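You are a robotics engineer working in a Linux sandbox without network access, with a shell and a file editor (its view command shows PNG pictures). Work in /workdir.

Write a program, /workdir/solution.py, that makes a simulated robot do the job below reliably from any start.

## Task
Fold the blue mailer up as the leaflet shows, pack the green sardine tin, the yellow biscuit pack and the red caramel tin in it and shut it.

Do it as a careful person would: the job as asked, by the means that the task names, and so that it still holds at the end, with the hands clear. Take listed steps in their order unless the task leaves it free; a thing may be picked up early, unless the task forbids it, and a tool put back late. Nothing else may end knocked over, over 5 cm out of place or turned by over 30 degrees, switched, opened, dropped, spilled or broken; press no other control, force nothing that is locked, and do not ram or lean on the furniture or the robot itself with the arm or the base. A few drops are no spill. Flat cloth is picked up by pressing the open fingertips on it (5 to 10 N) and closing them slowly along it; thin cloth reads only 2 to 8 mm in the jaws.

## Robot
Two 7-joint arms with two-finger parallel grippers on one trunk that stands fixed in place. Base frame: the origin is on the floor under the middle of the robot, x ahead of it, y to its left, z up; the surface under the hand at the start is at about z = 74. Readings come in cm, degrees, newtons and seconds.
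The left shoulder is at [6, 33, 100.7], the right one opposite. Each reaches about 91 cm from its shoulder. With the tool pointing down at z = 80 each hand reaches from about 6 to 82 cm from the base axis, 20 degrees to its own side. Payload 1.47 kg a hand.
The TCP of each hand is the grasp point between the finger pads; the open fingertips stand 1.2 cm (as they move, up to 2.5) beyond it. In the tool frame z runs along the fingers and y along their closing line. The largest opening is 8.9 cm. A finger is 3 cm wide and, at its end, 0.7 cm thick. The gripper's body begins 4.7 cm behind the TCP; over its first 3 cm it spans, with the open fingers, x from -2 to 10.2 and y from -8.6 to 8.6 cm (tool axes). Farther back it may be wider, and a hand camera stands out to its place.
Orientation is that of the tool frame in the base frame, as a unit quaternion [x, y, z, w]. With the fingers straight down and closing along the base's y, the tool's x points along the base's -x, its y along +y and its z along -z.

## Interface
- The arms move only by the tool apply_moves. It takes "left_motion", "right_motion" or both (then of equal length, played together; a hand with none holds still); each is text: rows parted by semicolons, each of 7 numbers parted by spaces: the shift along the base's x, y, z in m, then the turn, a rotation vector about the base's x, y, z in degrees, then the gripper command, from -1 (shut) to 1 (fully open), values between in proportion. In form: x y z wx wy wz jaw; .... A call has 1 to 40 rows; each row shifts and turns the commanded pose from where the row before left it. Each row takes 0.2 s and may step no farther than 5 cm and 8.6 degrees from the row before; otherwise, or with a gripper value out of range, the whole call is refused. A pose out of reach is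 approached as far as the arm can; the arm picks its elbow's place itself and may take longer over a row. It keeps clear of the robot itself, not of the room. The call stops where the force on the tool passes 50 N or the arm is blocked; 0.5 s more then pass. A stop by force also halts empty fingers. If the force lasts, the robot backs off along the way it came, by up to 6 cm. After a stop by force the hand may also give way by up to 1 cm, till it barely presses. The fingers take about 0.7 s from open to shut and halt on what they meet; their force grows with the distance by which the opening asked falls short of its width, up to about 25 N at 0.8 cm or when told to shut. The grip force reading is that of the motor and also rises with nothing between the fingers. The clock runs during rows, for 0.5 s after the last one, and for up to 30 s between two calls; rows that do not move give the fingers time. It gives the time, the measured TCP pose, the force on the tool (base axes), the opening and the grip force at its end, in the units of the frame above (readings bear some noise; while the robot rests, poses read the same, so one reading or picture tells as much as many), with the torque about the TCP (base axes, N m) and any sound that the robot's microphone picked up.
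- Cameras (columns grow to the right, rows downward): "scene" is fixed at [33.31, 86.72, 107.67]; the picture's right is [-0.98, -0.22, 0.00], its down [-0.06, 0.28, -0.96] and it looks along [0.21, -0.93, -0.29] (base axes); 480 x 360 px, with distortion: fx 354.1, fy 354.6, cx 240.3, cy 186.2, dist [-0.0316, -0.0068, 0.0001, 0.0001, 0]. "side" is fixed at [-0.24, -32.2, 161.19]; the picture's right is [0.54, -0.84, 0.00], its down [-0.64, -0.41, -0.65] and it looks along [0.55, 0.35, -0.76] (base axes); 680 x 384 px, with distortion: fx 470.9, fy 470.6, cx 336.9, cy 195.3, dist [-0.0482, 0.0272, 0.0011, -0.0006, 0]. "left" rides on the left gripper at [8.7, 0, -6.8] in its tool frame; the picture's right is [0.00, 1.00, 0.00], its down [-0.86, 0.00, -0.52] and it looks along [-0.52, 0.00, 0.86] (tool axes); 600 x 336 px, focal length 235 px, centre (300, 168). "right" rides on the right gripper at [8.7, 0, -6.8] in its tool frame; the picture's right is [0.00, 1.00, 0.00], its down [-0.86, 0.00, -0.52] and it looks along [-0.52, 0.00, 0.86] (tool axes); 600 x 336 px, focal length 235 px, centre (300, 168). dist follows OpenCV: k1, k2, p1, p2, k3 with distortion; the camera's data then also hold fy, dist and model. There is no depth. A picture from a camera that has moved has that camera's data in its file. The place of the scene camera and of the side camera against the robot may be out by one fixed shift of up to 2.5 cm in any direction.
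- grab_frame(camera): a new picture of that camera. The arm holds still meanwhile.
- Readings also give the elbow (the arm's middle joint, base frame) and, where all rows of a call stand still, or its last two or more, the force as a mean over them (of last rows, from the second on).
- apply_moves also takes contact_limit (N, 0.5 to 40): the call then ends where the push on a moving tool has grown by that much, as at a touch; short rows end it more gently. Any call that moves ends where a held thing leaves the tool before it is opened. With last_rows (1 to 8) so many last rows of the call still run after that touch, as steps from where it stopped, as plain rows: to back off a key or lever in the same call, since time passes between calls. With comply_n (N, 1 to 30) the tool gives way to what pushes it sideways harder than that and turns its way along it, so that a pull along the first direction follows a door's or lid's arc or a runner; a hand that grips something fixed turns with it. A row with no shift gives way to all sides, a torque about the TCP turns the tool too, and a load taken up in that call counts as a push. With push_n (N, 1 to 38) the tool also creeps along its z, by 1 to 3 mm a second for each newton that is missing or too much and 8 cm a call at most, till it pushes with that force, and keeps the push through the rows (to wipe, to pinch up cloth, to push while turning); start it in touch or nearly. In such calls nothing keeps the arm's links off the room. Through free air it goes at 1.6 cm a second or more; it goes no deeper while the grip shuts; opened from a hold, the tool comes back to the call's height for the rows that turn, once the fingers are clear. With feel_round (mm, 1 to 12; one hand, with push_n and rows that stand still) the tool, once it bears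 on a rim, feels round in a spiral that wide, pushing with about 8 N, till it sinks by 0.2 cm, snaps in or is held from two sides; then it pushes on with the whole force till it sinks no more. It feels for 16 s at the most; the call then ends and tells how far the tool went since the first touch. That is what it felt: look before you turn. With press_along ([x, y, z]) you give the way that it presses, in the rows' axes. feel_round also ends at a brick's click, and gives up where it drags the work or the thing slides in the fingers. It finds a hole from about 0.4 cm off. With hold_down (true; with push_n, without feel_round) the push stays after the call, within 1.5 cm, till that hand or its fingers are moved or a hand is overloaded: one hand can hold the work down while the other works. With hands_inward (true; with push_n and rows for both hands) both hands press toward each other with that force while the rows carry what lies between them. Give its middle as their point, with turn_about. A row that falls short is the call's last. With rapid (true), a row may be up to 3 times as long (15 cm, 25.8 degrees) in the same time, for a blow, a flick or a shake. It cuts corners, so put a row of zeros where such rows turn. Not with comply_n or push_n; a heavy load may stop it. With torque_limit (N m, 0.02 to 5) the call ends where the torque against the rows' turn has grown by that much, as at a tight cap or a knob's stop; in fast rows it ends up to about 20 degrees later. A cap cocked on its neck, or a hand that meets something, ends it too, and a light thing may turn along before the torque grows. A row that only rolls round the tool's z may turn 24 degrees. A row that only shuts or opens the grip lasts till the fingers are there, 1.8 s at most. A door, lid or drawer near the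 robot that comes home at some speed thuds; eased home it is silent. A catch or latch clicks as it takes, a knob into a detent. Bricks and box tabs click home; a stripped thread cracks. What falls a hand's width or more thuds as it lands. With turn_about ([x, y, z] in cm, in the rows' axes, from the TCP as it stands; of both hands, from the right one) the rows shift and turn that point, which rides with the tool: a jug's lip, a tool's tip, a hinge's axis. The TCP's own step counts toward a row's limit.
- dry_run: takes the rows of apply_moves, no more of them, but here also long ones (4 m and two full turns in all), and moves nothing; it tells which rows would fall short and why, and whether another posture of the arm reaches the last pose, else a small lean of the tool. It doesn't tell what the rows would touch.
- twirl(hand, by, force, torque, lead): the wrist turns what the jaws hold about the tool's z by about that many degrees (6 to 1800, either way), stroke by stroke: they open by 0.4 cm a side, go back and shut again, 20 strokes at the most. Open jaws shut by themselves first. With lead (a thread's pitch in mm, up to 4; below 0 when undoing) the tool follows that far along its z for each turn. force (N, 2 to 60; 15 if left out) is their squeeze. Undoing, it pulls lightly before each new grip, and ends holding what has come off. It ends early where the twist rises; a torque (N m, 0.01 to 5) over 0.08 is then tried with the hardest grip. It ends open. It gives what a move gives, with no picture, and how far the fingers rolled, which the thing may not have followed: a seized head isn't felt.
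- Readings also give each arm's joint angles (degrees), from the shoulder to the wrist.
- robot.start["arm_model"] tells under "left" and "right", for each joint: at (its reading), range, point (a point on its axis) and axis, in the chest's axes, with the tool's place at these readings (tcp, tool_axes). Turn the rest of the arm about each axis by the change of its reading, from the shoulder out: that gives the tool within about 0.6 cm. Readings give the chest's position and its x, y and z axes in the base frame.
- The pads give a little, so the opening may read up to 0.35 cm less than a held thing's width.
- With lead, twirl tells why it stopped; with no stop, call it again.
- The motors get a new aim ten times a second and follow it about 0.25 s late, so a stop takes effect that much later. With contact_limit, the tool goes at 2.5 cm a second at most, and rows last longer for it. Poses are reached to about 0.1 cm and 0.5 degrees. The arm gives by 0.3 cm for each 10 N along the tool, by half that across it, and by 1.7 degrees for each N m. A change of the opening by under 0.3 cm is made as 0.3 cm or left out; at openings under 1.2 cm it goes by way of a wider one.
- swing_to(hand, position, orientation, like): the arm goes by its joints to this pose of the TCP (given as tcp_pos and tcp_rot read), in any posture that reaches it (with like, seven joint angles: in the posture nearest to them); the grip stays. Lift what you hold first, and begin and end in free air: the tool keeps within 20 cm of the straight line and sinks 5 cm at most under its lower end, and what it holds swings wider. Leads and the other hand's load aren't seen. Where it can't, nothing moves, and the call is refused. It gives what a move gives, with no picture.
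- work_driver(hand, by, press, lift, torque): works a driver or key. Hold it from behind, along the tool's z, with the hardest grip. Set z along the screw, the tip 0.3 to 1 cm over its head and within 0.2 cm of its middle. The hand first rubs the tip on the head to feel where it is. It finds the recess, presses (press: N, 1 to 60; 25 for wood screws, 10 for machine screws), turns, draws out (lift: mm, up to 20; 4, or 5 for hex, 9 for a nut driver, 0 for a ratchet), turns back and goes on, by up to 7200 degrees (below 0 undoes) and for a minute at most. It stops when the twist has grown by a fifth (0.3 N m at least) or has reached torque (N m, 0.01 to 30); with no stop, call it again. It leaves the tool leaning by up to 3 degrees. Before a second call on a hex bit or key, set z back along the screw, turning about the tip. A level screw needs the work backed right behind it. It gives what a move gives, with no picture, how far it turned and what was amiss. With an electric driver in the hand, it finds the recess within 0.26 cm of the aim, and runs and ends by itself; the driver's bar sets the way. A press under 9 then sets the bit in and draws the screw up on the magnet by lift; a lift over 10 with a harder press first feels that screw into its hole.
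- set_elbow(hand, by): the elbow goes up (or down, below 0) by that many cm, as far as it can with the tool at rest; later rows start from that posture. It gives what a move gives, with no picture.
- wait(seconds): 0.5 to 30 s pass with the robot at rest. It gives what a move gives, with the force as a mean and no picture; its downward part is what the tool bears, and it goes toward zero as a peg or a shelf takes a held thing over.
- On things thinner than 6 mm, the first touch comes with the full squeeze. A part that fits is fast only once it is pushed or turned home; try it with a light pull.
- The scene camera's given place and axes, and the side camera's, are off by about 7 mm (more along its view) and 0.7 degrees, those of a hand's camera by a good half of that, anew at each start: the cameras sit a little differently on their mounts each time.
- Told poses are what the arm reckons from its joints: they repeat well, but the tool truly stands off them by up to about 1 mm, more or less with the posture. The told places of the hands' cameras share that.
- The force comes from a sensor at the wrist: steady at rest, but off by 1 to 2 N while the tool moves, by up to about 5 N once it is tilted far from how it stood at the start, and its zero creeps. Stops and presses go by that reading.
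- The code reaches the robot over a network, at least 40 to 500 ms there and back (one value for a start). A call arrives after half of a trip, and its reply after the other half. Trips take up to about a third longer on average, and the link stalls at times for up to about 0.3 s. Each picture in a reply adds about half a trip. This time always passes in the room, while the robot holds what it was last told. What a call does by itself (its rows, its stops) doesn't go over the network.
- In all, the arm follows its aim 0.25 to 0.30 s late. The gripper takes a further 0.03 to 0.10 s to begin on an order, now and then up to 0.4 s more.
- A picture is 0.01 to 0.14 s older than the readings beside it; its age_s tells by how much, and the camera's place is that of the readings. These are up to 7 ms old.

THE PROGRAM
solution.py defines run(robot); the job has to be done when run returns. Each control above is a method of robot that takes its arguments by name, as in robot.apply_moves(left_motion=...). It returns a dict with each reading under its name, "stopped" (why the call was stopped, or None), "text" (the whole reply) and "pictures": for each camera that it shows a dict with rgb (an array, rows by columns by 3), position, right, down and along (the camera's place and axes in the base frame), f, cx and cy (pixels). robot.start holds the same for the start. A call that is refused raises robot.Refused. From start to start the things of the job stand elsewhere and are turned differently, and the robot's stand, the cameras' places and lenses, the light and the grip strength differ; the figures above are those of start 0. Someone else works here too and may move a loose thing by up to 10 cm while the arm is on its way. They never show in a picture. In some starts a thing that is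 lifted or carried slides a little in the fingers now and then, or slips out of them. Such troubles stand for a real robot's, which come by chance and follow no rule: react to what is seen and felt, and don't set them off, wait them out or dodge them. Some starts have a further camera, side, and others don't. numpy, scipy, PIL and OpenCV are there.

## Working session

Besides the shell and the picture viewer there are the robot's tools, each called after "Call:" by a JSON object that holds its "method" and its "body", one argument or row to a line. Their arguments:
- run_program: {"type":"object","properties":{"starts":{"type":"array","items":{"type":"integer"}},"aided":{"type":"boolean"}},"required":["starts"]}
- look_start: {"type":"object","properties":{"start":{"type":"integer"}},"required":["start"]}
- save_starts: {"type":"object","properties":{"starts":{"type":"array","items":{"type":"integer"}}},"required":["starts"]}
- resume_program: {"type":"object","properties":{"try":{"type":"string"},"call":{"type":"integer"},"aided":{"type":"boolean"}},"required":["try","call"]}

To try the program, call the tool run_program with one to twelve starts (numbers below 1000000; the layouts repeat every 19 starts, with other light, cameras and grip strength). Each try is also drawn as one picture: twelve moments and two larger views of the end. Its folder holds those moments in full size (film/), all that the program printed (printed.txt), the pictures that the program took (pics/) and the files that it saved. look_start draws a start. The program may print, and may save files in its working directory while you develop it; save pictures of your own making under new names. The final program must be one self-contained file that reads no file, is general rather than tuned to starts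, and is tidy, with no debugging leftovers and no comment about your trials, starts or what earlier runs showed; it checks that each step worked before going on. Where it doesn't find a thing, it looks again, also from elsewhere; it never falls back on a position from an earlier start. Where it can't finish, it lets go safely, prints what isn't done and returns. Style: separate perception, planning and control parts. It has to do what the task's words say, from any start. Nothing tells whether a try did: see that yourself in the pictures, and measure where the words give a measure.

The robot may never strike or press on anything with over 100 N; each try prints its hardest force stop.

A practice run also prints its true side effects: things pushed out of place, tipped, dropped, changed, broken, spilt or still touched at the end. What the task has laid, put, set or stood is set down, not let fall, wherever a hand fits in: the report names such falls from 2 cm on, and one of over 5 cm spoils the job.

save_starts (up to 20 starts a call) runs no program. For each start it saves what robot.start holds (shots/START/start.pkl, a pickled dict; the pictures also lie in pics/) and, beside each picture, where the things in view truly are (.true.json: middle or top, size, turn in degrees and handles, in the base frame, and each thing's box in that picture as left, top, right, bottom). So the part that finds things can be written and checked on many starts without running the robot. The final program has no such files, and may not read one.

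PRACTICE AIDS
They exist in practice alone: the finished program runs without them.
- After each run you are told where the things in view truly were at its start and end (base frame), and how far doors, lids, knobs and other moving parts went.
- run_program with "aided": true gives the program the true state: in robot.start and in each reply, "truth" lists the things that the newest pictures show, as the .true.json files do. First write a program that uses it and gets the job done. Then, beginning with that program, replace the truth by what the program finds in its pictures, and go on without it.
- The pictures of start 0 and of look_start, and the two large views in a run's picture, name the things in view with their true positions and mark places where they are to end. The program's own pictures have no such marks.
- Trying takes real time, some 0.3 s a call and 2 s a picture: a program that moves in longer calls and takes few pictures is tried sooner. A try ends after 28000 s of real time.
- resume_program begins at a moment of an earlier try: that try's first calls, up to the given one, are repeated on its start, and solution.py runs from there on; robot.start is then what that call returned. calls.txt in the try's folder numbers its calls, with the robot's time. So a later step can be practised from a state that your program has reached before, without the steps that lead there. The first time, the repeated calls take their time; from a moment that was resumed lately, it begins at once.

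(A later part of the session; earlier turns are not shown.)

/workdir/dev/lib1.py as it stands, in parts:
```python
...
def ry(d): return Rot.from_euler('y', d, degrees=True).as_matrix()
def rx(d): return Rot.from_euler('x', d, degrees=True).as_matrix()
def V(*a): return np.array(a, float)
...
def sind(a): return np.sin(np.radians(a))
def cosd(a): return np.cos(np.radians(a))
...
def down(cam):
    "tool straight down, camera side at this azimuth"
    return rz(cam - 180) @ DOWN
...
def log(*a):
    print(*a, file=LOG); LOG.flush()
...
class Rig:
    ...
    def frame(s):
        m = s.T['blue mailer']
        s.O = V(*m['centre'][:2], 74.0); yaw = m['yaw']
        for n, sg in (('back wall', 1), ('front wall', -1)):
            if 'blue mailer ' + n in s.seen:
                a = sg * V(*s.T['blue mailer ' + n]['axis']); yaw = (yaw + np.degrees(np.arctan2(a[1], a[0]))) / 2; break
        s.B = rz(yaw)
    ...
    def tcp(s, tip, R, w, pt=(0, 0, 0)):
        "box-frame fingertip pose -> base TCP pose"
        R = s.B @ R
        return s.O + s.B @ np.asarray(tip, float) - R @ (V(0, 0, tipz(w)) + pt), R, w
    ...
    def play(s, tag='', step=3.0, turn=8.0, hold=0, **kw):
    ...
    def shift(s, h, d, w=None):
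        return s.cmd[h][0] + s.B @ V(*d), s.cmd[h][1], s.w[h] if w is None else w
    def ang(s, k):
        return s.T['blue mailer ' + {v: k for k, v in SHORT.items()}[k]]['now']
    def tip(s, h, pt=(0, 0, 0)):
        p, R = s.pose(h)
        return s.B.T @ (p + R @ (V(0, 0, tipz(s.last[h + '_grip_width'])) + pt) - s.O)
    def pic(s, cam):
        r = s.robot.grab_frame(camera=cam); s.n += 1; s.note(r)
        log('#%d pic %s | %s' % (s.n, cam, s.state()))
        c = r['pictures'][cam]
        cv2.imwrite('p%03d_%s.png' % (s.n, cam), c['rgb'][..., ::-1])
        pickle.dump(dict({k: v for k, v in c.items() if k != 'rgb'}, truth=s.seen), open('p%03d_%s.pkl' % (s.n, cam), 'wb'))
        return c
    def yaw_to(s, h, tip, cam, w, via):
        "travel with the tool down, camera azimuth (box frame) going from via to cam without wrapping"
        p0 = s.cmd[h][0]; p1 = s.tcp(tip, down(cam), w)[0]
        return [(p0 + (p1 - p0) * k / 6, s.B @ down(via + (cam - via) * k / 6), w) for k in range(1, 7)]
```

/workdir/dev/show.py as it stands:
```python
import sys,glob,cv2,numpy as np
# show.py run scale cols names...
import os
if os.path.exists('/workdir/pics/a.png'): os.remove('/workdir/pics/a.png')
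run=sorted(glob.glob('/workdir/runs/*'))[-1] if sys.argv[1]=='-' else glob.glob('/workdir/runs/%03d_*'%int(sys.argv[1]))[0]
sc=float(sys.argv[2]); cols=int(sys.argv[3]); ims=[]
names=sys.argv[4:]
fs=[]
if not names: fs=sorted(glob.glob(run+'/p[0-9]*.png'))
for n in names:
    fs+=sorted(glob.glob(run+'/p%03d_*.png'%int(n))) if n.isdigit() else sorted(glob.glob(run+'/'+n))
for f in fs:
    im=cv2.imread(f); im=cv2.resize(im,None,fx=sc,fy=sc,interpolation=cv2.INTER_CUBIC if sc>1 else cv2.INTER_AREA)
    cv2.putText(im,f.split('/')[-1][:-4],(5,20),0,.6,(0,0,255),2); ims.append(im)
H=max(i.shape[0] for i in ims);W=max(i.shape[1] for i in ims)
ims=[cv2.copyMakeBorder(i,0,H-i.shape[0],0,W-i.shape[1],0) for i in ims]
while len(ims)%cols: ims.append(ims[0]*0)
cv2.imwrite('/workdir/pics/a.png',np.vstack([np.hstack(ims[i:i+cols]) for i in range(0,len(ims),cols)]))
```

Call:
{"method": "resume_program", "body": {
  "try": "007_start7",
  "call": 4,
  "aided": true
}}

```text
start 7: the program ran to its end; ended at 52 s after 20 calls; force stops 0; side effects: gift mailer is still touched; picture: runs/008_start7/film.png
truly, at the start (base frame, cm): blue mailer middle [53.8, 21.2, 74.1], turned -96.0 degrees; green sardine tin middle [47.0, -22.1, 76.0], turned -68.0 degrees; blue mailer inside top [54.2, 21.2, 74.3], turned -96.0 degrees; yellow biscuit pack middle [55.8, -18.5, 76.0], turned -68.0 degrees; red caramel tin middle [64.4, -15.0, 76.0], turned -68.0 degrees; blue mailer front wall middle [43.5, 22.4, 74.1], turned to 0.0 degrees (shut 90.0, open 0.0); blue mailer right front ear middle [42.2, 8.9, 74.1], turned to -0.0 degrees (shut 90.0, open 0.0); goods board middle [56.2, -18.3, 74.5], turned -68.0 degrees; blue mailer right outer wall middle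 [52.3, 6.7, 74.1], turned to 0.0 degrees (shut 90.0, open 0.0); blue mailer right wall top middle [51.8, 2.7, 74.1], turned to 0.0 degrees (shut 90.0, open 0.0); blue mailer right inner wall middle [51.4, -1.3, 74.1], turned to 0.0 degrees (shut 90.0, open 0.0); blue mailer left front ear middle [45.1, 35.8, 74.1], turned to -0.0 degrees (shut 90.0, open 0.0); blue mailer back wall middle [64.2, 20.1, 74.1], turned to -0.0 degrees (shut 90.0, open 0.0); blue mailer right back ear middle [62.6, 6.7, 74.1], turned to 0.0 degrees (shut 90.0, open 0.0); blue mailer left outer wall middle [55.4, 35.8, 74.1], turned to 0.0 degrees (shut 90.0, open 0.0); blue mailer left wall top middle [55.8, 39.8, 74.1], turned to 0.0 degrees (shut 90.0, open 0.0)
truly, at the end (base frame, cm): blue mailer middle [53.9, 21.2, 74.1], turned -96.0 degrees; green sardine tin middle [47.0, -22.1, 76.0], turned -68.0 degrees; blue mailer inside top [54.3, 21.2, 74.3], turned -96.0 degrees; yellow biscuit pack middle [55.8, -18.5, 76.0], turned -68.0 degrees; red caramel tin middle [64.4, -15.0, 76.0], turned -68.0 degrees; blue mailer front wall middle [43.6, 22.4, 74.1], turned to 0.0 degrees (shut 90.0, open 0.0); blue mailer right front ear middle [42.2, 8.9, 74.2], turned to -0.0 degrees (shut 90.0, open 0.0); blue mailer left outer wall middle [55.5, 35.8, 74.1], turned to 0.0 degrees (shut 90.0, open 0.0); blue mailer left back ear middle [65.6, 33.6, 74.1], turned to 0.0 degrees (shut 90.0, open 0.0); blue mailer back wall middle [64.2, 20.1, 74.1], turned to 0.0 degrees (shut 90.0, open 0.0); blue mailer left wall top middle [55.9, 39.8, 74.1], turned to -0.0 degrees (shut 90.0, open 0.0); blue mailer left front ear middle [45.1, 35.8, 74.1], turned to 0.0 degrees (shut 90.0, open 0.0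); blue mailer right outer wall middle [52.3, 6.7, 74.1], turned to -0.0 degrees (shut 90.0, open 0.0); blue mailer left inner wall middle [56.3, 43.8, 74.1], turned to -0.0 degrees (shut 90.0, open 0.0); blue mailer right wall top middle [51.9, 2.7, 74.1], turned to -0.0 degrees (shut 90.0, open 0.0); blue mailer left lid wing middle [75.8, 31.5, 74.2], turned to 0.0 degrees (shut 90.0, open 0.0)
truly, parts that move: blue mailer front wall turns from 90 (shut) to 0 (open) degrees: 0 at the start, 0 to 0 on the way, 0 at the end; blue mailer right front ear turns from 90 (shut) to 0 (open) degrees: -0 at the start, -0 to -0 on the way, -0 at the end; blue mailer right outer wall turns from 90 (shut) to 0 (open) degrees: 0 at the start, 0 to 0 on the way, -0 at the end; blue mailer right wall top turns from 90 (shut) to 0 (open) degrees: 0 at the start, 0 to 0 on the way, -0 at the end; blue mailer right inner wall turns from 90 (shut) to 0 (open) degrees: 0 at the start, 0 to 0 on the way, 0 at the end; blue mailer left front ear turns from 90 (shut) to 0 (open) degrees: -0 at the start, -0 to -0 on the way, 0 at the end; blue mailer back wall turns from 90 (shut) to 0 (open) degrees: -0 at the start, -0 to -0 on the way, 0 at the end; blue mailer right back ear turns from 90 (shut) to 0 (open) degrees: 0 at the start, 0 to 0 on the way, 0 at the end
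```

```bash
cd /workdir; ./L
```

```text
#5 press t=16 l:(-6.1,1.6,1.1) e(.02,.09,-.06) f(.6,-8.2,24.9) | box=(53.8,21.2,74.1) y-96 t0 
#6 pad t=19 r:(6.0,-10.6,1.0) e(.05,-.05,.02) f(-.0,.2,.1) l:f(1,-8,25) | 
#7 touch t=21 r:(6.1,-10.6,.2) e(.06,-.06,.88) f(-.0,.1,.3) l:f(1,-7,25) | ["stopped in row 7 (right hand): TOUCH"]
#8 edge t=23 r:(6.1,-10.1,.2) e(.03,-.91,.02) f(.1,.2,.1) l:f(1,-7,25) | ["stopped in row 6 (right hand): TOUCH"]
[ 6.09193443 -14.47870573 -0.08191312]
#9 load t=25 r:(6.1,-9.8,.2) e(-.02,.02,-.03) f(-.3,-.7,1.0) l:f(1,-7,24) | box=(53.9,21.2,74.1) y-96 t0 
#10 arc3 t=27 r:(6.1,-9.7,.6) e(.02,.04,-.05) f(.1,.0,.1) l:f(1,-7,25) | 
#11 back t=29 r:(6.0,-11.3,.6) e(-.06,-.01,-.01) f(-.2,-.1,.1) l:f(0,-7,24) | 
#12 back t=31 r:(6.0,-15.7,.7) e(.02,.02,.01) f(-.3,.1,.0) l:f(1,-7,24) | 
#13 touch t=33 r:(6.0,-15.8,-.1) e(.04,-.06,.86) f(-.2,-.0,.1) l:f(1,-7,24) | ["stopped in row 6 (right hand): TOUCH"]
#14 edge t=34 r:(6.0,-15.5,-.1) e(-.07,-1.27,.03) f(-.1,.3,.5) l:f(0,-7,24) | ["stopped in row 3 (right hand): TOUCH"]
[ 5.97995652 -14.82066145 -0.1037608 ]
#15 load t=36 r:(6.0,-15.3,-.1) e(.05,-.06,-.02) f(-.3,-.3,1.1) l:f(1,-7,24) | 
#16 arc3 t=38 r:(6.0,-15.3,.2) e(.04,-.01,-.05) f(.1,.1,-.1) l:f(0,-7,24) | 
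#17 back t=40 r:(6.0,-16.8,.3) e(.01,-.04,.01) f(-.2,-.0,.1) l:f(0,-6,24) | 
#18 pad12 t=42 r:(6.0,-10.7,1.6) e(.02,.01,-.02) f(-.2,.1,.4) l:f(1,-6,24) | 
#19 touch t=44 r:(6.0,-10.7,.9) e(.05,-.08,.95) f(-.0,.1,.2) l:f(1,-6,24) | ["stopped in row 6 (right hand): TOUCH"]
#20 edge t=46 r:(6.1,-10.2,.9) e(.01,-.93,.05) f(.1,.1,.5) l:f(1,-6,24) | ["stopped in row 5 (right hand): TOUCH"]
[ 6.06438648e+00 -1.45087511e+01 1.41847355e-02]
#21 load t=48 r:(6.1,-9.9,.9) e(.01,-.01,-.01) f(.0,-.3,.5) l:f(1,-6,24) | 
#22 arc3 t=50 r:(6.1,-9.8,1.2) e(.01,.06,-.07) f(-.1,-.3,.0) l:f(1,-6,24) | 
#23 back t=52 r:(6.1,-11.4,1.3) e(.01,.04,-.00) f(-.1,-.2,.4) l:f(1,-6,24) | 
#24 pic right | 
```

```bash
cd /workdir; cat dev/lib1.py > solution.py; cat >> solution.py <<'E'

def main(robot):
    g = Rig(robot, 5); t0 = time.time()
    for name, RR, w, py, tz in [('pad', rx(4) @ down(0), 8.87, 4.435, 0), ('back', down(0), 0, -.7, 0), ('pad12', rx(12) @ down(0), 8.87, 4.435, 0)]:
        g.frame()
        sg = -np.sign((RR @ V(0, 1, 0))[1]); pt = V(0, sg * py, 0)
        g.play(name, right=g.tcp((3, -15.0, .7), RR, w, pt), hold=4)
        g.play('touch', right=g.tcp((3, -15.0, -1), RR, w, pt), contact_limit=3, step=.2)
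        g.play('near', right=[g.shift('right', (0, 0, .3)), g.shift('right', (0, .6, .3)), g.shift('right', (0, .6, .05))], hold=2)
        for k in range(6):
            r = g.play('load', right=g.shift('right', (0, .15, 0)), hold=3)
            if (g.B.T @ r['right_force'])[1] < -5: break
        log(g.tip('right', pt))
        p0 = g.cmd['right'][0]
        for a in [3, 6, 12, 25]:
            g.play('arc%d' % a, right=(p0 + g.B @ V(0, 7.5 * (1 - cosd(a)), 7.5 * sind(a)), g.cmd['right'][1], w), step=.3, hold=2)
            if g.ang('F') < a / 3: break
        g.play('back', right=g.shift('right', (0, -1.5, 0)), step=.5, hold=2)
        if g.ang('F') > 5: break
    g.pic('right')
E
```

```text
(no output)
```

Call:
{"method": "resume_program", "body": {
  "try": "008_start7",
  "call": 5,
  "aided": true
}}

```text
start 7: the program ran to its end; ended at 83 s after 36 calls; force stops 0; side effects: gift mailer is still touched; picture: runs/009_start7/film.png
truly, at the start (base frame, cm): blue mailer middle [53.8, 21.2, 74.1], turned -96.0 degrees; green sardine tin middle [47.0, -22.1, 76.0], turned -68.0 degrees; blue mailer inside top [54.2, 21.2, 74.3], turned -96.0 degrees; yellow biscuit pack middle [55.8, -18.5, 76.0], turned -68.0 degrees; red caramel tin middle [64.4, -15.0, 76.0], turned -68.0 degrees; blue mailer front wall middle [43.5, 22.4, 74.1], turned to 0.0 degrees (shut 90.0, open 0.0); blue mailer right front ear middle [42.2, 8.9, 74.1], turned to -0.0 degrees (shut 90.0, open 0.0); goods board middle [56.2, -18.3, 74.5], turned -68.0 degrees; blue mailer right outer wall middle [52.3, 6.7, 74.1], turned to 0.0 degrees (shut 90.0, open 0.0); blue mailer right wall top middle [51.8, 2.7, 74.1], turned to 0.0 degrees (shut 90.0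, open 0.0); blue mailer right inner wall middle [51.4, -1.3, 74.1], turned to 0.0 degrees (shut 90.0, open 0.0); blue mailer left front ear middle [45.1, 35.8, 74.1], turned to -0.0 degrees (shut 90.0, open 0.0); blue mailer back wall middle [64.2, 20.1, 74.1], turned to -0.0 degrees (shut 90.0, open 0.0); blue mailer right back ear middle [62.6, 6.7, 74.1], turned to 0.0 degrees (shut 90.0, open 0.0); blue mailer left outer wall middle [55.4, 35.8, 74.1], turned to 0.0 degrees (shut 90.0, open 0.0); blue mailer left wall top middle [55.8, 39.8, 74.1], turned to 0.0 degrees (shut 90.0, open 0.0)
truly, at the end (base frame, cm): blue mailer middle [54.1, 21.3, 74.1], turned -96.0 degrees; green sardine tin middle [47.0, -22.1, 76.0], turned -68.0 degrees; blue mailer inside top [54.5, 21.2, 74.3], turned -96.0 degrees; yellow biscuit pack middle [55.8, -18.5, 76.0], turned -68.0 degrees; red caramel tin middle [64.4, -15.0, 76.0], turned -68.0 degrees; blue mailer front wall middle [43.8, 22.3, 74.1], turned to 0.0 degrees (shut 90.0, open 0.0); blue mailer left outer wall middle [55.5, 35.8, 74.1], turned to 0.0 degrees (shut 90.0, open 0.0); blue mailer right front ear middle [42.5, 8.8, 74.2], turned to 0.0 degrees (shut 90.0, open 0.0); blue mailer left back ear middle [65.7, 33.7, 74.2], turned to 0.0 degrees (shut 90.0, open 0.0); blue mailer back wall middle [64.5, 20.2, 74.2], turned to 0.0 degrees (shut 90.0, open 0.0); blue mailer left wall top middle [55.9, 39.9, 74.1], turned to -0.0 degrees (shut 90.0, open 0.0); blue mailer left front ear middle [45.2, 35.7, 74.2], turned to 0.0 degrees (shut 90.0, open 0.0); blue mailer right outer wall middle [52.7, 6.7, 74.2], turned to 0.0 degrees (shut 90.0, open 0.0); blue mailer left inner wall middle [56.3, 43.9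, 74.1], turned to 0.0 degrees (shut 90.0, open 0.0); blue mailer right wall top middle [52.2, 2.7, 74.2], turned to 0.0 degrees (shut 90.0, open 0.0); blue mailer left lid wing middle [75.9, 31.7, 74.2], turned to 0.0 degrees (shut 90.0, open 0.0)
truly, parts that move: blue mailer front wall turns from 90 (shut) to 0 (open) degrees: 0 at the start, 0 to 5 on the way, 0 at the end; blue mailer right front ear turns from 90 (shut) to 0 (open) degrees: -0 at the start, -0 to -0 on the way, 0 at the end; blue mailer right outer wall turns from 90 (shut) to 0 (open) degrees: 0 at the start, 0 to 0 on the way, 0 at the end; blue mailer right wall top turns from 90 (shut) to 0 (open) degrees: 0 at the start, 0 to 0 on the way, 0 at the end; blue mailer right inner wall turns from 90 (shut) to 0 (open) degrees: 0 at the start, 0 to 0 on the way, 0 at the end; blue mailer left front ear turns from 90 (shut) to 0 (open) degrees: -0 at the start, -0 to -0 on the way, 0 at the end; blue mailer back wall turns from 90 (shut) to 0 (open) degrees: -0 at the start, -0 to -0 on the way, 0 at the end; blue mailer right back ear turns from 90 (shut) to 0 (open) degrees: 0 at the start, 0 to 0 on the way, 0 at the end
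```

```bash
cd /workdir; ./L
```

```text
#6 pad t=19 r:(3.0,-10.6,1.0) e(-.04,-.01,.01) f(-.1,.1,.2) l:f(1,-7,25) | box=(53.8,21.2,74.1) y-96 t0 
#7 touch t=21 r:(3.0,-10.6,.2) e(.01,-.05,.90) f(.0,.0,.2) l:f(1,-7,25) | ["stopped in row 6 (right hand): TOUCH"]
#8 near t=23 r:(2.9,-10.0,.2) e(-.10,.02,-.02) f(-.2,.1,.2) l:f(1,-7,24) | 
#9 load t=25 r:(3.0,-9.8,.3) e(-.05,.04,.00) f(-.1,-.2,.5) l:f(1,-7,24) | 
#10 load t=26 r:(3.0,-9.7,.2) e(.01,.04,-.03) f(-.1,-.0,.2) l:f(1,-7,24) | box=(53.9,21.2,74.1) y-96 t0 
#11 load t=28 r:(3.0,-9.5,.3) e(-.06,.04,.04) f(-.3,-.0,.8) l:f(1,-7,24) | 
#12 load t=30 r:(2.9,-9.4,.4) e(-.08,.02,.13) f(.5,-1.6,3.5) l:f(0,-7,24) | 
#13 load t=32 r:(2.9,-9.3,.4) e(-.09,-.01,.15) f(.4,-1.9,3.3) l:f(1,-7,24) | 
#14 load t=33 r:(2.9,-9.1,.4) e(-.11,.01,.17) f(-.9,-1.4,2.9) l:f(1,-7,24) | 
[ 2.87927713 -13.54856588 0.1454722 ]
#15 arc3 t=35 r:(3.0,-9.0,.6) e(-.00,.08,-.01) f(-.2,-.1,.0) l:f(1,-7,24) | 
#16 back t=37 r:(3.0,-10.6,.6) e(.02,.02,-.06) f(.1,.2,.4) l:f(1,-7,24) | 
#17 back t=39 r:(3.0,-15.7,.7) e(-.02,.03,-.02) f(-.3,-.0,-.1) l:f(1,-6,24) | 
#18 touch t=42 r:(3.0,-15.7,-.1) e(.01,.00,.86) f(-.2,.4,.3) l:f(1,-6,24) | ["stopped in row 7 (right hand): TOUCH"]
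#19 near t=43 r:(3.0,-15.1,-.1) e(-.02,-.01,.00) f(.2,-.2,.2) l:f(1,-6,24) | 
#20 load t=45 r:(3.0,-14.9,-.0) e(.02,.04,.04) f(-.0,.1,.7) l:f(1,-6,24) | 
#21 load t=47 r:(3.0,-14.8,-.1) e(-.05,.02,-.05) f(.3,-.3,.0) l:f(1,-6,24) | 
#22 load t=49 r:(3.0,-14.7,-.1) e(-.03,-.09,-.03) f(.5,-2.6,.3) l:f(1,-5,24) | 
#23 load t=50 r:(3.0,-14.7,-.1) e(-.03,-.21,-.05) f(1.5,-4.0,.9) l:f(1,-5,24) | 
#24 load t=52 r:(3.0,-14.6,-.1) e(-.05,-.26,-.04) f(1.3,-4.7,.9) l:f(1,-5,25) | box=(54.0,21.2,74.1) y-96 t0 
#25 load t=54 r:(3.0,-14.6,-.1) e(-.04,-.38,-.04) f(1.5,-5.4,1.2) l:f(1,-5,25) | box=(54.0,21.3,74.1) y-96 t0 
[ 2.97458039 -13.87443617 -0.12575617]
#26 arc3 t=56 r:(3.0,-14.5,.2) e(.01,-.31,-.11) f(2.1,-5.0,-.1) l:f(1,-4,24) | F=3 
#27 arc6 t=58 r:(3.0,-14.5,.5) e(.01,-.35,-.19) f(1.4,-4.8,-1.2) l:f(1,-4,25) | F=5 
#28 arc12 t=60 r:(3.0,-13.9,1.4) e(.00,.08,-.03) f(.1,-.1,.1) l:f(1,-3,25) | box=(54.1,21.3,74.1) y-96 t0 
#29 back t=61 r:(3.0,-15.4,1.5) e(-.02,.08,.06) f(.1,-.2,.1) l:f(1,-3,25) | 
#30 pad12 t=64 r:(3.0,-10.6,1.6) e(-.01,.10,.02) f(-.2,-.3,.3) l:f(1,-3,25) | 
#31 touch t=66 r:(3.0,-10.6,.9) e(-.02,.06,.95) f(.3,.0,.6) l:f(1,-3,25) | ["stopped in row 7 (right hand): TOUCH"]
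#32 near t=68 r:(3.0,-10.0,.9) e(-.01,-.03,-.01) f(.3,-.2,.1) l:f(1,-4,25) | 
#33 load t=70 r:(3.0,-9.8,.9) e(.05,.05,-.04) f(.2,.2,1.0) l:f(1,-3,24) | 
#34 load t=71 r:(3.0,-9.7,.9) e(-.01,.00,-.03) f(.3,-.1,.2) l:f(1,-3,25) | 
#35 load t=73 r:(3.0,-9.5,1.1) e(-.01,.01,.13) f(.8,-1.1,2.9) l:f(1,-3,24) | 
#36 load t=75 r:(3.0,-9.5,1.1) e(-.00,-.09,.14) f(.4,-2.0,2.9) l:f(1,-3,24) | 
#37 load t=77 r:(3.0,-9.3,1.1) e(-.03,-.05,.13) f(.3,-2.0,3.2) l:f(1,-3,24) | 
#38 load t=78 r:(2.9,-9.2,1.1) e(-.07,-.09,.16) f(.2,-2.2,3.8) l:f(1,-3,24) | 
[ 2.89379787 -13.55238662 0.21480643]
#39 arc3 t=80 r:(3.0,-9.0,1.3) e(.06,.05,-.06) f(.0,.0,.4) l:f(1,-4,25) | 
#40 back t=82 r:(3.1,-10.6,1.3) e(.07,.01,-.00) f(.2,-.3,.3) l:f(1,-3,25) | 
#41 pic right | 
```

```bash
cd /workdir; cat dev/lib1.py > solution.py; cat >> solution.py <<'E'

def main(robot):
    g = Rig(robot, 5); t0 = time.time()
    for name, lean, load, rot in [('a', 0, .7, 0), ('b', 4, .7, 1), ('c', 0, .7, -1), ('d', 0, 1.1, 0)]:
        g.frame(); w = 0
        RR = rx(lean) @ down(0)
        sg = np.sign((RR @ V(0, 1, 0))[1]); pt = V(0, sg * .7, 0)
        g.play(name, right=g.tcp((3, -14.8, .7), RR, w, pt), hold=2)
        g.play('touch', right=g.tcp((3, -14.8, -1), RR, w, pt), contact_limit=3, step=.2)
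        z = g.tip('right', pt)[2]
        r0 = 7.5 - load
        g.play('load', right=g.tcp((3, -6.65 - r0, z), RR, w, pt), step=.25, hold=1)
        def at(a): return g.tcp((3, -6.65 - r0 * cosd(a), z + r0 * sind(a)), rx(lean + rot * a) @ down(0), w, pt)
        g.play('arc', right=[at(a) for a in range(3, 19, 3)])
        if g.ang('F') > 5: g.play('arc', right=[at(a) for a in range(21, 40, 3)])
        g.play('back', right=g.shift('right', (0, -2.5, 0)), step=.5, hold=2)
        if g.ang('F') > 5: break
    g.pic('right')
E
```

```text
(no output)
```

Call:
{"method": "resume_program", "body": {
  "try": "008_start7",
  "call": 5,
  "aided": true
}}

```text
start 7: the program ran to its end; ended at 61 s after 21 calls; force stops 0; side effects: gift mailer is still touched; picture: runs/010_start7/film.png
truly, at the start (base frame, cm): blue mailer middle [53.8, 21.2, 74.1], turned -96.0 degrees; green sardine tin middle [47.0, -22.1, 76.0], turned -68.0 degrees; blue mailer inside top [54.2, 21.2, 74.3], turned -96.0 degrees; yellow biscuit pack middle [55.8, -18.5, 76.0], turned -68.0 degrees; red caramel tin middle [64.4, -15.0, 76.0], turned -68.0 degrees; blue mailer front wall middle [43.5, 22.4, 74.1], turned to 0.0 degrees (shut 90.0, open 0.0); blue mailer right front ear middle [42.2, 8.9, 74.1], turned to -0.0 degrees (shut 90.0, open 0.0); goods board middle [56.2, -18.3, 74.5], turned -68.0 degrees; blue mailer right outer wall middle [52.3, 6.7, 74.1], turned to 0.0 degrees (shut 90.0, open 0.0); blue mailer right wall top middle [51.8, 2.7, 74.1], turned to 0.0 degrees (shut 90.0, open 0.0); blue mailer right inner wall middle [51.4, -1.3, 74.1], turned to 0.0 degrees (shut 90.0, open 0.0); blue mailer left front ear middle [45.1, 35.8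, 74.1], turned to -0.0 degrees (shut 90.0, open 0.0); blue mailer back wall middle [64.2, 20.1, 74.1], turned to -0.0 degrees (shut 90.0, open 0.0); blue mailer right back ear middle [62.6, 6.7, 74.1], turned to 0.0 degrees (shut 90.0, open 0.0); blue mailer left outer wall middle [55.4, 35.8, 74.1], turned to 0.0 degrees (shut 90.0, open 0.0); blue mailer left wall top middle [55.8, 39.8, 74.1], turned to 0.0 degrees (shut 90.0, open 0.0)
truly, at the end (base frame, cm): blue mailer middle [54.5, 21.3, 74.1], turned -95.0 degrees; green sardine tin middle [47.0, -22.1, 76.0], turned -68.0 degrees; blue mailer inside top [54.9, 21.3, 74.3], turned -95.0 degrees; yellow biscuit pack middle [55.8, -18.5, 76.0], turned -68.0 degrees; red caramel tin middle [64.4, -15.0, 76.0], turned -68.0 degrees; blue mailer front wall middle [44.2, 22.2, 74.2], turned to 0.1 degrees (shut 90.0, open 0.0); blue mailer left outer wall middle [55.8, 35.9, 74.2], turned to 0.0 degrees (shut 90.0, open 0.0); blue mailer back wall middle [64.9, 20.5, 74.2], turned to 0.0 degrees (shut 90.0, open 0.0); blue mailer left back ear middle [65.9, 33.9, 74.2], turned to 0.0 degrees (shut 90.0, open 0.0); blue mailer left wall top middle [56.1, 40.0, 74.2], turned to -0.0 degrees (shut 90.0, open 0.0); blue mailer right front ear middle [43.2, 8.7, 74.2], turned to 0.0 degrees (shut 90.0, open 0.0); blue mailer left front ear middle [45.4, 35.7, 74.2], turned to -0.0 degrees (shut 90.0, open 0.0); blue mailer left inner wall middle [56.4, 44.0, 74.2], turned to -0.0 degrees (shut 90.0, open 0.0); blue mailer left lid wing middle [76.2, 32.1, 74.2], turned to 0.0 degrees (shut 90.0, open 0.0); blue mailer lid middle [75.1, 19.6, 74.2], turned to -0.0 degrees (shut 90.0, open 0.0); blue mailer right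 outer wall middle [53.3, 6.8, 74.2], turned to 0.0 degrees (shut 90.0, open 0.0)
truly, parts that move: blue mailer front wall turns from 90 (shut) to 0 (open) degrees: 0 at the start, 0 to 0.4 on the way, 0.1 at the end; blue mailer right front ear turns from 90 (shut) to 0 (open) degrees: -0 at the start, -0 to -0 on the way, 0 at the end; blue mailer right outer wall turns from 90 (shut) to 0 (open) degrees: 0 at the start, 0 to 0 on the way, 0 at the end; blue mailer right wall top turns from 90 (shut) to 0 (open) degrees: 0 at the start, 0 to 0 on the way, 0 at the end; blue mailer right inner wall turns from 90 (shut) to 0 (open) degrees: 0 at the start, 0 to 0 on the way, 0 at the end; blue mailer left front ear turns from 90 (shut) to 0 (open) degrees: -0 at the start, -0 to -0 on the way, -0 at the end; blue mailer back wall turns from 90 (shut) to 0 (open) degrees: -0 at the start, -0 to -0 on the way, 0 at the end; blue mailer right back ear turns from 90 (shut) to 0 (open) degrees: 0 at the start, 0 to 0 on the way, 0 at the end
```

```bash
cd /workdir; ./L
```

```text
#6 a t=18 r:(3.0,-15.6,.7) e(-.02,-.05,-.01) f(.1,.2,.2) l:f(1,-8,25) | box=(53.8,21.2,74.1) y-96 t0 
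#7 touch t=21 r:(3.0,-15.6,-.2) e(.04,-.06,.84) f(-.2,-.1,.2) l:f(1,-8,25) | ["stopped in row 7 (right hand): TOUCH"]
#8 load t=23 r:(3.0,-14.5,-.1) e(-.02,-.34,.01) f(1.8,-5.0,1.7) l:f(1,-5,25) | box=(54.0,21.3,74.1) y-96 t0 
#9 arc t=25 r:(3.0,-13.7,2.0) e(-.04,.09,.05) f(.1,-.1,-.3) l:f(1,-4,25) | 
#10 back t=28 r:(3.0,-16.3,2.0) e(.02,-.00,.02) f(.1,-.2,.2) l:f(1,-4,25) | 
#11 b t=29 r:(3.0,-15.5,.7) e(.02,.02,.03) f(.1,.0,.1) l:f(1,-4,25) | 
#12 touch t=31 r:(3.0,-15.5,-.1) e(.03,.02,.93) f(-.2,-.3,.1) l:f(1,-4,25) | ["stopped in row 6 (right hand): TOUCH"]
#13 load t=34 r:(2.9,-14.2,.1) e(-.13,-.09,.20) f(.0,-2.0,3.8) l:f(1,-4,24) | 
#14 arc t=36 r:(3.0,-13.7,1.8) e(-.02,.05,.02) f(.1,-.2,.2) l:f(1,-4,24) | 
#15 back t=38 r:(3.0,-16.2,1.8) e(-.02,.02,-.00) f(.2,-.1,.0) l:f(1,-4,25) | box=(54.1,21.3,74.1) y-96 t0 
#16 c t=40 r:(3.0,-15.5,.6) e(-.00,-.04,-.07) f(.3,-.2,.2) l:f(1,-4,24) | 
#17 touch t=42 r:(3.1,-15.5,-.1) e(.10,-.04,.85) f(-.1,-.1,.2) l:f(1,-4,24) | ["stopped in row 6 (right hand): TOUCH"]
#18 load t=44 r:(2.9,-14.7,-.1) e(-.11,-.47,.00) f(3.7,-7.7,2.9) l:f(1,-3,24) | 
#19 arc t=47 r:(2.9,-13.8,2.1) e(-.09,.03,-.08) f(.1,.0,.3) l:f(1,-3,24) | box=(54.2,21.3,74.1) y-95 t0 
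#20 back t=49 r:(2.9,-16.3,2.2) e(-.08,.02,-.00) f(.1,.0,.2) l:f(1,-3,24) | 
#21 d t=51 r:(2.9,-15.4,.7) e(-.06,.07,.03) f(.0,-.1,.4) l:f(1,-3,24) | 
#22 touch t=53 r:(2.9,-15.5,-.1) e(-.05,.04,.86) f(-.0,.1,.0) l:f(1,-3,24) | ["stopped in row 7 (right hand): TOUCH"]
#23 load t=56 r:(2.9,-14.5,-.1) e(-.10,-.70,-.01) f(1.8,-8.0,2.7) l:f(1,-3,25) | box=(54.4,21.3,74.1) y-95 t0 
#24 arc t=58 r:(3.0,-13.5,1.9) e(-.05,-.04,.02) f(.2,-.2,.1) l:f(1,-2,25) | box=(54.5,21.3,74.1) y-95 t0 
#25 back t=60 r:(3.0,-16.0,1.9) e(.02,-.02,.05) f(.1,.3,.2) l:f(0,-2,25) | 
#26 pic right | 
```

```bash
cd /workdir; cat dev/lib1.py > solution.py; cat >> solution.py <<'E'

def main(robot):
    g = Rig(robot, 1)
    g.lenient = True
    # left looks to the right (camera on top), right hand stands in front of it
    RL = ry(-80) @ down(0)
    g.play('l', left=g.tcp((-8, 0, 14), RL, 8.87))
    for cam, w in [(0, 0), (0, 3), (-90, 3)]:
        g.play('r', right=g.tcp((0, 0, 17), down(cam), w), hold=4)
        g.pic('left')
    g.play('r', right=g.tcp((-4, 0, 19), down(-90), 0), hold=4)
    g.pic('left')
    g.play('r', right=g.tcp((-4, 0, 19), down(0), 0), hold=4)
    g.pic('left')
E
```

```text
(no output)
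```

Call:
{"method": "resume_program", "body": {
  "try": "007_start7",
  "call": 1,
  "aided": true
}}

```text
start 7: the program ran to its end; ended at 23 s after 11 calls; force stops 0; side effects: none; picture: runs/011_start7/film.png
truly, at the start (base frame, cm): blue mailer middle [53.8, 21.2, 74.1], turned -96.0 degrees; green sardine tin middle [47.0, -22.1, 76.0], turned -68.0 degrees; blue mailer inside top [54.2, 21.2, 74.3], turned -96.0 degrees; yellow biscuit pack middle [55.8, -18.5, 76.0], turned -68.0 degrees; red caramel tin middle [64.4, -15.0, 76.0], turned -68.0 degrees; blue mailer front wall middle [43.5, 22.4, 74.1], turned to 0.0 degrees (shut 90.0, open 0.0); blue mailer right front ear middle [42.2, 8.9, 74.1], turned to -0.0 degrees (shut 90.0, open 0.0); goods board middle [56.2, -18.3, 74.5], turned -68.0 degrees; blue mailer right outer wall middle [52.3, 6.7, 74.1], turned to 0.0 degrees (shut 90.0, open 0.0); blue mailer right wall top middle [51.8, 2.7, 74.1], turned to 0.0 degrees (shut 90.0, open 0.0); blue mailer right inner wall middle [51.4, -1.3, 74.1], turned to 0.0 degrees (shut 90.0, open 0.0); blue mailer left front ear middle [45.1, 35.8, 74.1], turned to -0.0 degrees (shut 90.0, open 0.0); blue mailer back wall middle [64.2, 20.1, 74.1], turned to -0.0 degrees (shut 90.0, open 0.0); blue mailer right back ear middle [62.6, 6.7, 74.1], turned to 0.0 degrees (shut 90.0, open 0.0); blue mailer left outer wall middle [55.4, 35.8, 74.1], turned to 0.0 degrees (shut 90.0, open 0.0); blue mailer left wall top middle [55.8, 39.8, 74.1], turned to 0.0 degrees (shut 90.0, open 0.0)
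truly, at the end (base frame, cm): blue mailer middle [53.8, 21.2, 74.1], turned -96.0 degrees; green sardine tin middle [47.0, -22.1, 76.0], turned -68.0 degrees; blue mailer inside top [54.2, 21.2, 74.3], turned -96.0 degrees; yellow biscuit pack middle [55.8, -18.5, 76.0], turned -68.0 degrees; red caramel tin middle [64.4, -15.0, 76.0], turned -68.0 degrees; blue mailer left outer wall middle [55.4, 35.8, 74.1], turned to 0.0 degrees (shut 90.0, open 0.0); blue mailer left wall top middle [55.8, 39.8, 74.1], turned to 0.0 degrees (shut 90.0, open 0.0); blue mailer left front ear middle [45.1, 35.8, 74.1], turned to -0.0 degrees (shut 90.0, open 0.0); blue mailer left back ear middle [65.5, 33.6, 74.1], turned to 0.0 degrees (shut 90.0, open 0.0); blue mailer left inner wall middle [56.3, 43.8, 74.1], turned to 0.0 degrees (shut 90.0, open 0.0); blue mailer front wall middle [43.5, 22.4, 74.1], turned to 0.0 degrees (shut 90.0, open 0.0); blue mailer back wall middle [64.2, 20.1, 74.1], turned to -0.0 degrees (shut 90.0, open 0.0); blue mailer right outer wall middle [52.3, 6.7, 74.1], turned to 0.0 degrees (shut 90.0, open 0.0); blue mailer right front ear middle [42.2, 8.9, 74.1], turned to -0.0 degrees (shut 90.0, open 0.0); blue mailer left lid wing middle [75.8, 31.5, 74.1], turned to 0.0 degrees (shut 90.0, open 0.0); blue mailer right back ear middle [62.6, 6.7, 74.1], turned to 0.0 degrees (shut 90.0, open 0.0)
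truly, parts that move: blue mailer front wall turns from 90 (shut) to 0 (open) degrees: 0 at the start, 0 to 0 on the way, 0 at the end; blue mailer right front ear turns from 90 (shut) to 0 (open) degrees: -0 at the start, -0 to -0 on the way, -0 at the end; blue mailer right outer wall turns from 90 (shut) to 0 (open) degrees: 0 at the start, 0 to 0 on the way, 0 at the end; blue mailer right wall top turns from 90 (shut) to 0 (open) degrees: 0 at the start, 0 to 0 on the way, 0 at the end; blue mailer right inner wall turns from 90 (shut) to 0 (open) degrees: 0 at the start, 0 to 0 on the way, 0 at the end; blue mailer left front ear turns from 90 (shut) to 0 (open) degrees: -0 at the start, -0 to -0 on the way, -0 at the end; blue mailer back wall turns from 90 (shut) to 0 (open) degrees: -0 at the start, -0 to -0 on the way, -0 at the end; blue mailer right back ear turns from 90 (shut) to 0 (open) degrees: 0 at the start, 0 to 0 on the way, 0 at the end
```

```bash
cd /workdir; ./L; python3 dev/show.py - 1 3
```

```text
#2 l t=12 l:(-7.9,-.0,14.0) e(.10,-.05,.05) f(-.2,-.4,-.3) | box=(53.8,21.2,74.1) y-96 t0 
#3 r t=14 r:(1.7,-1.4,16.6) e(1.69,-1.40,-.37) f(.3,.4,.3) | ['right hand out of reach, approached as far as the arm can: row 7 (row 7: the arm is stretched; short by 2.1 cm and 0.0 degrees)']
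#4 pic left | 
#5 r t=16 r:(1.7,-1.4,16.6) e(1.67,-1.39,-.38) f(-.2,-.1,.2) | ['right hand out of reach, approached as far as the arm can: row 1 (row 1: the arm is stretched; short by 2.2 cm and 0.0 degrees)']
#6 pic left | 
#7 r t=18 r:(1.6,-1.3,16.6) e(1.60,-1.25,-.44) f(-.0,.1,.3) | ['right hand out of reach, approached as far as the arm can: row 2 (row 2: the arm is stretched; short by 0.3 cm and 4.0 degrees)']
#8 pic left | 
#9 r t=20 r:(1.6,-1.4,16.6) e(5.62,-1.36,-2.40) f(-.0,.3,.3) | ['right hand out of reach, approached as far as the arm can: row 1 (row 1: the arm is stretched; short by 0.6 cm and 6.0 degrees)']
#10 pic left | 
#11 r t=22 r:(1.6,-1.4,16.7) e(5.62,-1.37,-2.35) f(.1,-.1,.2) | ['right hand out of reach, approached as far as the arm can: row 1 (row 1: the arm is stretched; short by 2.1 cm and 4.0 degrees)']
#12 pic left | 
```

View /workdir/pics/a.png

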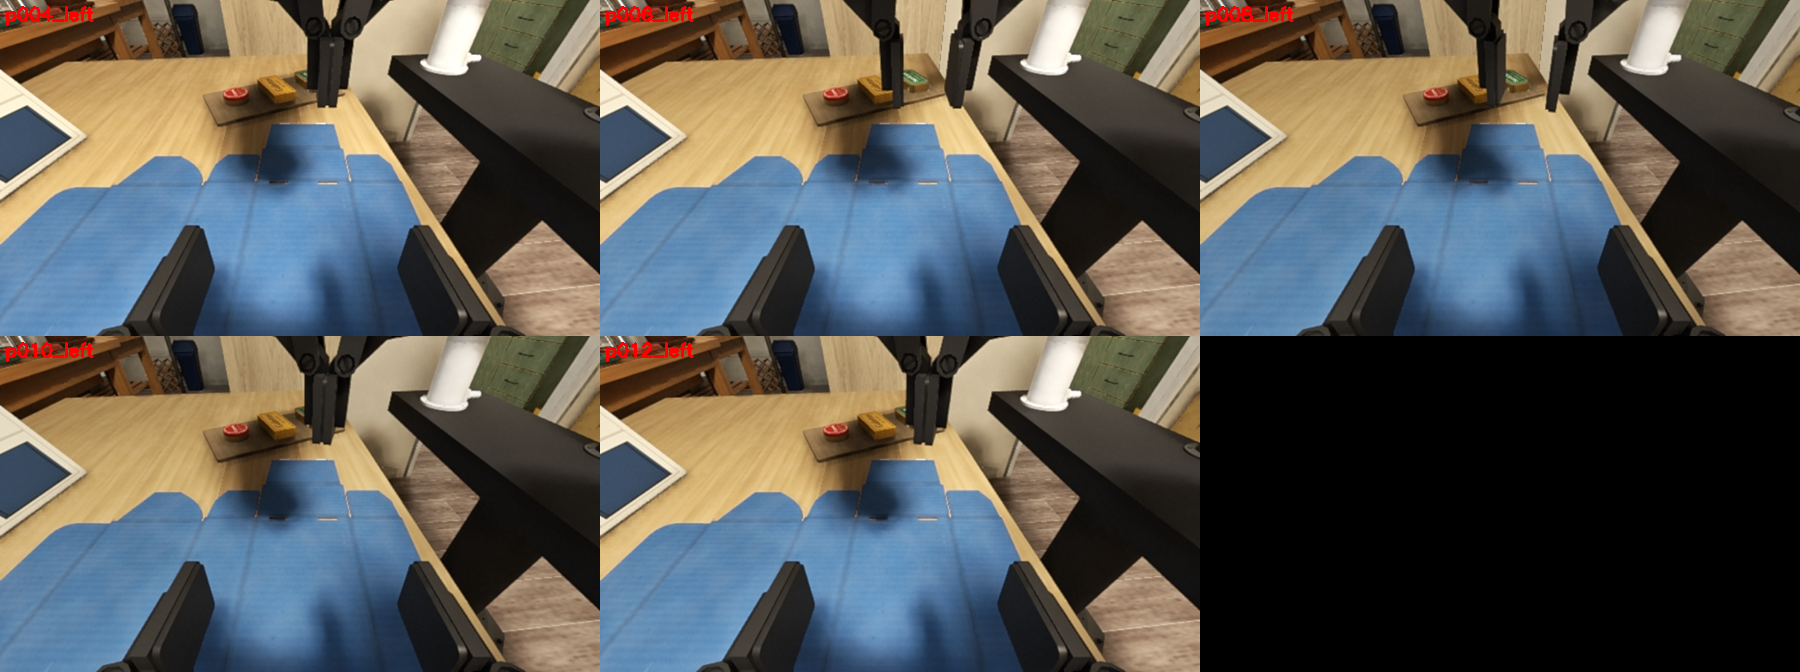

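```bash
cd /workdir; python3 -c "
import cv2,numpy as np
a=[]
for n,b in [('p004',(290,0,370,115)),('p006',(265,0,395,115)),('p008',(265,0,395,115)),('p004',(130,215,230,330))]:
    im=cv2.imread('runs/011_start7/%s_left.png'%n)[b[1]:b[3],b[0]:b[2]]
    im=(255*(im/255.)**.5).astype(np.uint8)
    a.append(cv2.resize(im,None,fx=4.2,fy=4.2,interpolation=cv2.INTER_CUBIC))
cv2.imwrite('pics/a.png',np.hstack(a))
"
```

```text
(no output)
```

View /workdir/pics/a.png

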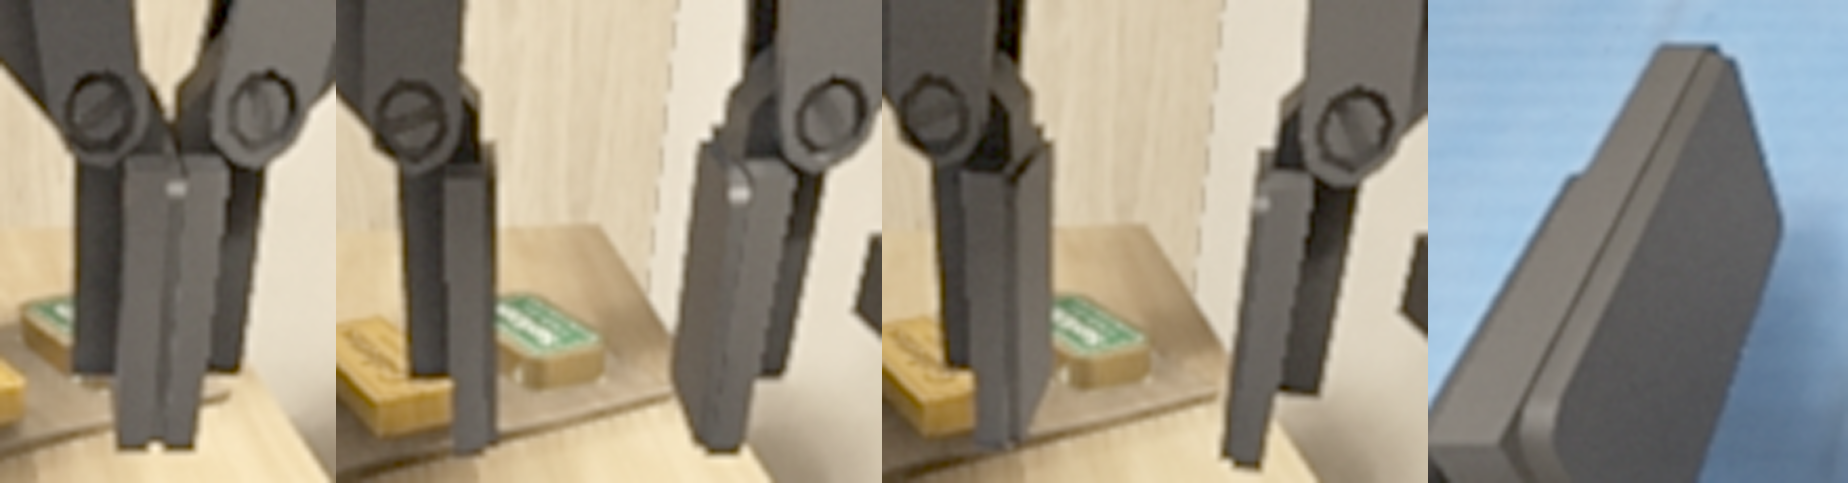

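```bash
cd /workdir; cat dev/lib1.py > solution.py; cat >> solution.py <<'E'

def main(robot):
    g = Rig(robot, 5); t0 = time.time()
    g.play('turn', right=g.yaw_to('right', (8, -16, 5), -90, 0, 0))
    for name, lean, load, lat in [('a', 0, .5, 0), ('b', -2, .5, 0), ('c', 0, .5, 20), ('d', 2, .8, 0)]:
        g.frame(); w = 0
        RR = rx(lean) @ ry(lat) @ down(-90)
        pt = V(-1.5, 0, 0)
        g.play(name, right=g.tcp((3, -14.8, .7), RR, w, pt), hold=2)
        g.play('touch', right=g.tcp((3, -14.8, -1), RR, w, pt), contact_limit=3, step=.2)
        z = g.tip('right', pt)[2]
        r0 = 7.5 - load
        g.play('load', right=g.tcp((3, -6.65 - r0, z), RR, w, pt), step=.25, hold=1)
        log(g.tip('right', pt))
        def at(a): return g.tcp((3, -6.65 - r0 * cosd(a), z + r0 * sind(a)), RR, w, pt)
        g.play('arc', right=[at(a) for a in range(3, 19, 3)])
        if g.ang('F') > 5: g.play('arc', right=[at(a) for a in range(21, 40, 3)])
        g.play('back', right=g.shift('right', (0, -2.5, 0)), step=.5, hold=2)
        if g.ang('F') > 5: break
    g.pic('right')
E
```

```text
(no output)
```

Call:
{"method": "resume_program", "body": {
  "try": "008_start7",
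  "call": 5,
  "aided": true
}}

```text
start 7: the program ran to its end; ended at 19 s after 1 calls; force stops 0; side effects: gift mailer is still touched; picture: runs/012_start7/film.png
truly, at the start (base frame, cm): blue mailer middle [53.8, 21.2, 74.1], turned -96.0 degrees; green sardine tin middle [47.0, -22.1, 76.0], turned -68.0 degrees; blue mailer inside top [54.2, 21.2, 74.3], turned -96.0 degrees; yellow biscuit pack middle [55.8, -18.5, 76.0], turned -68.0 degrees; red caramel tin middle [64.4, -15.0, 76.0], turned -68.0 degrees; blue mailer front wall middle [43.5, 22.4, 74.1], turned to 0.0 degrees (shut 90.0, open 0.0); blue mailer right front ear middle [42.2, 8.9, 74.1], turned to -0.0 degrees (shut 90.0, open 0.0); goods board middle [56.2, -18.3, 74.5], turned -68.0 degrees; blue mailer right outer wall middle [52.3, 6.7, 74.1], turned to 0.0 degrees (shut 90.0, open 0.0); blue mailer right wall top middle [51.8, 2.7, 74.1], turned to 0.0 degrees (shut 90.0, open 0.0); blue mailer right inner wall middle [51.4, -1.3, 74.1], turned to 0.0 degrees (shut 90.0, open 0.0); blue mailer left front ear middle [45.1, 35.8, 74.1], turned to -0.0 degrees (shut 90.0, open 0.0); blue mailer back wall middle [64.2, 20.1, 74.1], turned to -0.0 degrees (shut 90.0, open 0.0); blue mailer right back ear middle [62.6, 6.7, 74.1], turned to 0.0 degrees (shut 90.0, open 0.0); blue mailer left outer wall middle [55.4, 35.8, 74.1], turned to 0.0 degrees (shut 90.0, open 0.0); blue mailer left wall top middle [55.8, 39.8, 74.1], turned to 0.0 degrees (shut 90.0, open 0.0)
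truly, at the end (base frame, cm): blue mailer middle [53.8, 21.2, 74.1], turned -96.0 degrees; green sardine tin middle [47.0, -22.1, 76.0], turned -68.0 degrees; blue mailer inside top [54.2, 21.2, 74.3], turned -96.0 degrees; yellow biscuit pack middle [55.8, -18.5, 76.0], turned -68.0 degrees; red caramel tin middle [64.4, -15.0, 76.0], turned -68.0 degrees; blue mailer left outer wall middle [55.4, 35.8, 74.1], turned to 0.0 degrees (shut 90.0, open 0.0); blue mailer left back ear middle [65.5, 33.6, 74.2], turned to 0.0 degrees (shut 90.0, open 0.0); blue mailer back wall middle [64.2, 20.1, 74.1], turned to 0.0 degrees (shut 90.0, open 0.0); blue mailer right front ear middle [42.2, 8.9, 74.2], turned to 0.0 degrees (shut 90.0, open 0.0); blue mailer left wall top middle [55.9, 39.8, 74.1], turned to -0.0 degrees (shut 90.0, open 0.0); blue mailer left front ear middle [45.1, 35.8, 74.2], turned to 0.0 degrees (shut 90.0, open 0.0); blue mailer front wall middle [43.5, 22.4, 74.2], turned to 0.0 degrees (shut 90.0, open 0.0); blue mailer left inner wall middle [56.3, 43.8, 74.2], turned to -0.0 degrees (shut 90.0, open 0.0); blue mailer right outer wall middle [52.3, 6.7, 74.2], turned to 0.0 degrees (shut 90.0, open 0.0); blue mailer left lid wing middle [75.8, 31.5, 74.2], turned to 0.0 degrees (shut 90.0, open 0.0); blue mailer right wall top middle [51.8, 2.7, 74.2], turned to -0.0 degrees (shut 90.0, open 0.0)
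truly, parts that move: blue mailer front wall turns from 90 (shut) to 0 (open) degrees: 0 at the start, 0 to 0 on the way, 0 at the end; blue mailer right front ear turns from 90 (shut) to 0 (open) degrees: -0 at the start, -0 to -0 on the way, 0 at the end; blue mailer right outer wall turns from 90 (shut) to 0 (open) degrees: 0 at the start, 0 to 0 on the way, 0 at the end; blue mailer right wall top turns from 90 (shut) to 0 (open) degrees: 0 at the start, 0 to 0 on the way, -0 at the end; blue mailer right inner wall turns from 90 (shut) to 0 (open) degrees: 0 at the start, 0 to 0 on the way, 0 at the end; blue mailer left front ear turns from 90 (shut) to 0 (open) degrees: -0 at the start, -0 to -0 on the way, 0 at the end; blue mailer back wall turns from 90 (shut) to 0 (open) degrees: -0 at the start, -0 to -0 on the way, 0 at the end; blue mailer right back ear turns from 90 (shut) to 0 (open) degrees: 0 at the start, 0 to 0 on the way, 0 at the end
```

```bash
cd /workdir; ./L
```

```text
#6 turn t=19 r:(9.5,-15.0,7.4) e(1.49,.96,2.44) f(-.1,.1,.3) l:f(1,-7,24) | box=(53.8,21.2,74.1) y-96 t0 ['right hand out of reach, approached as far as the arm can: row 10 (row 10: joint 7 at its end (1 is at the shoulder); short by 0.9 cm and 7.0 degrees)']
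HALT
```

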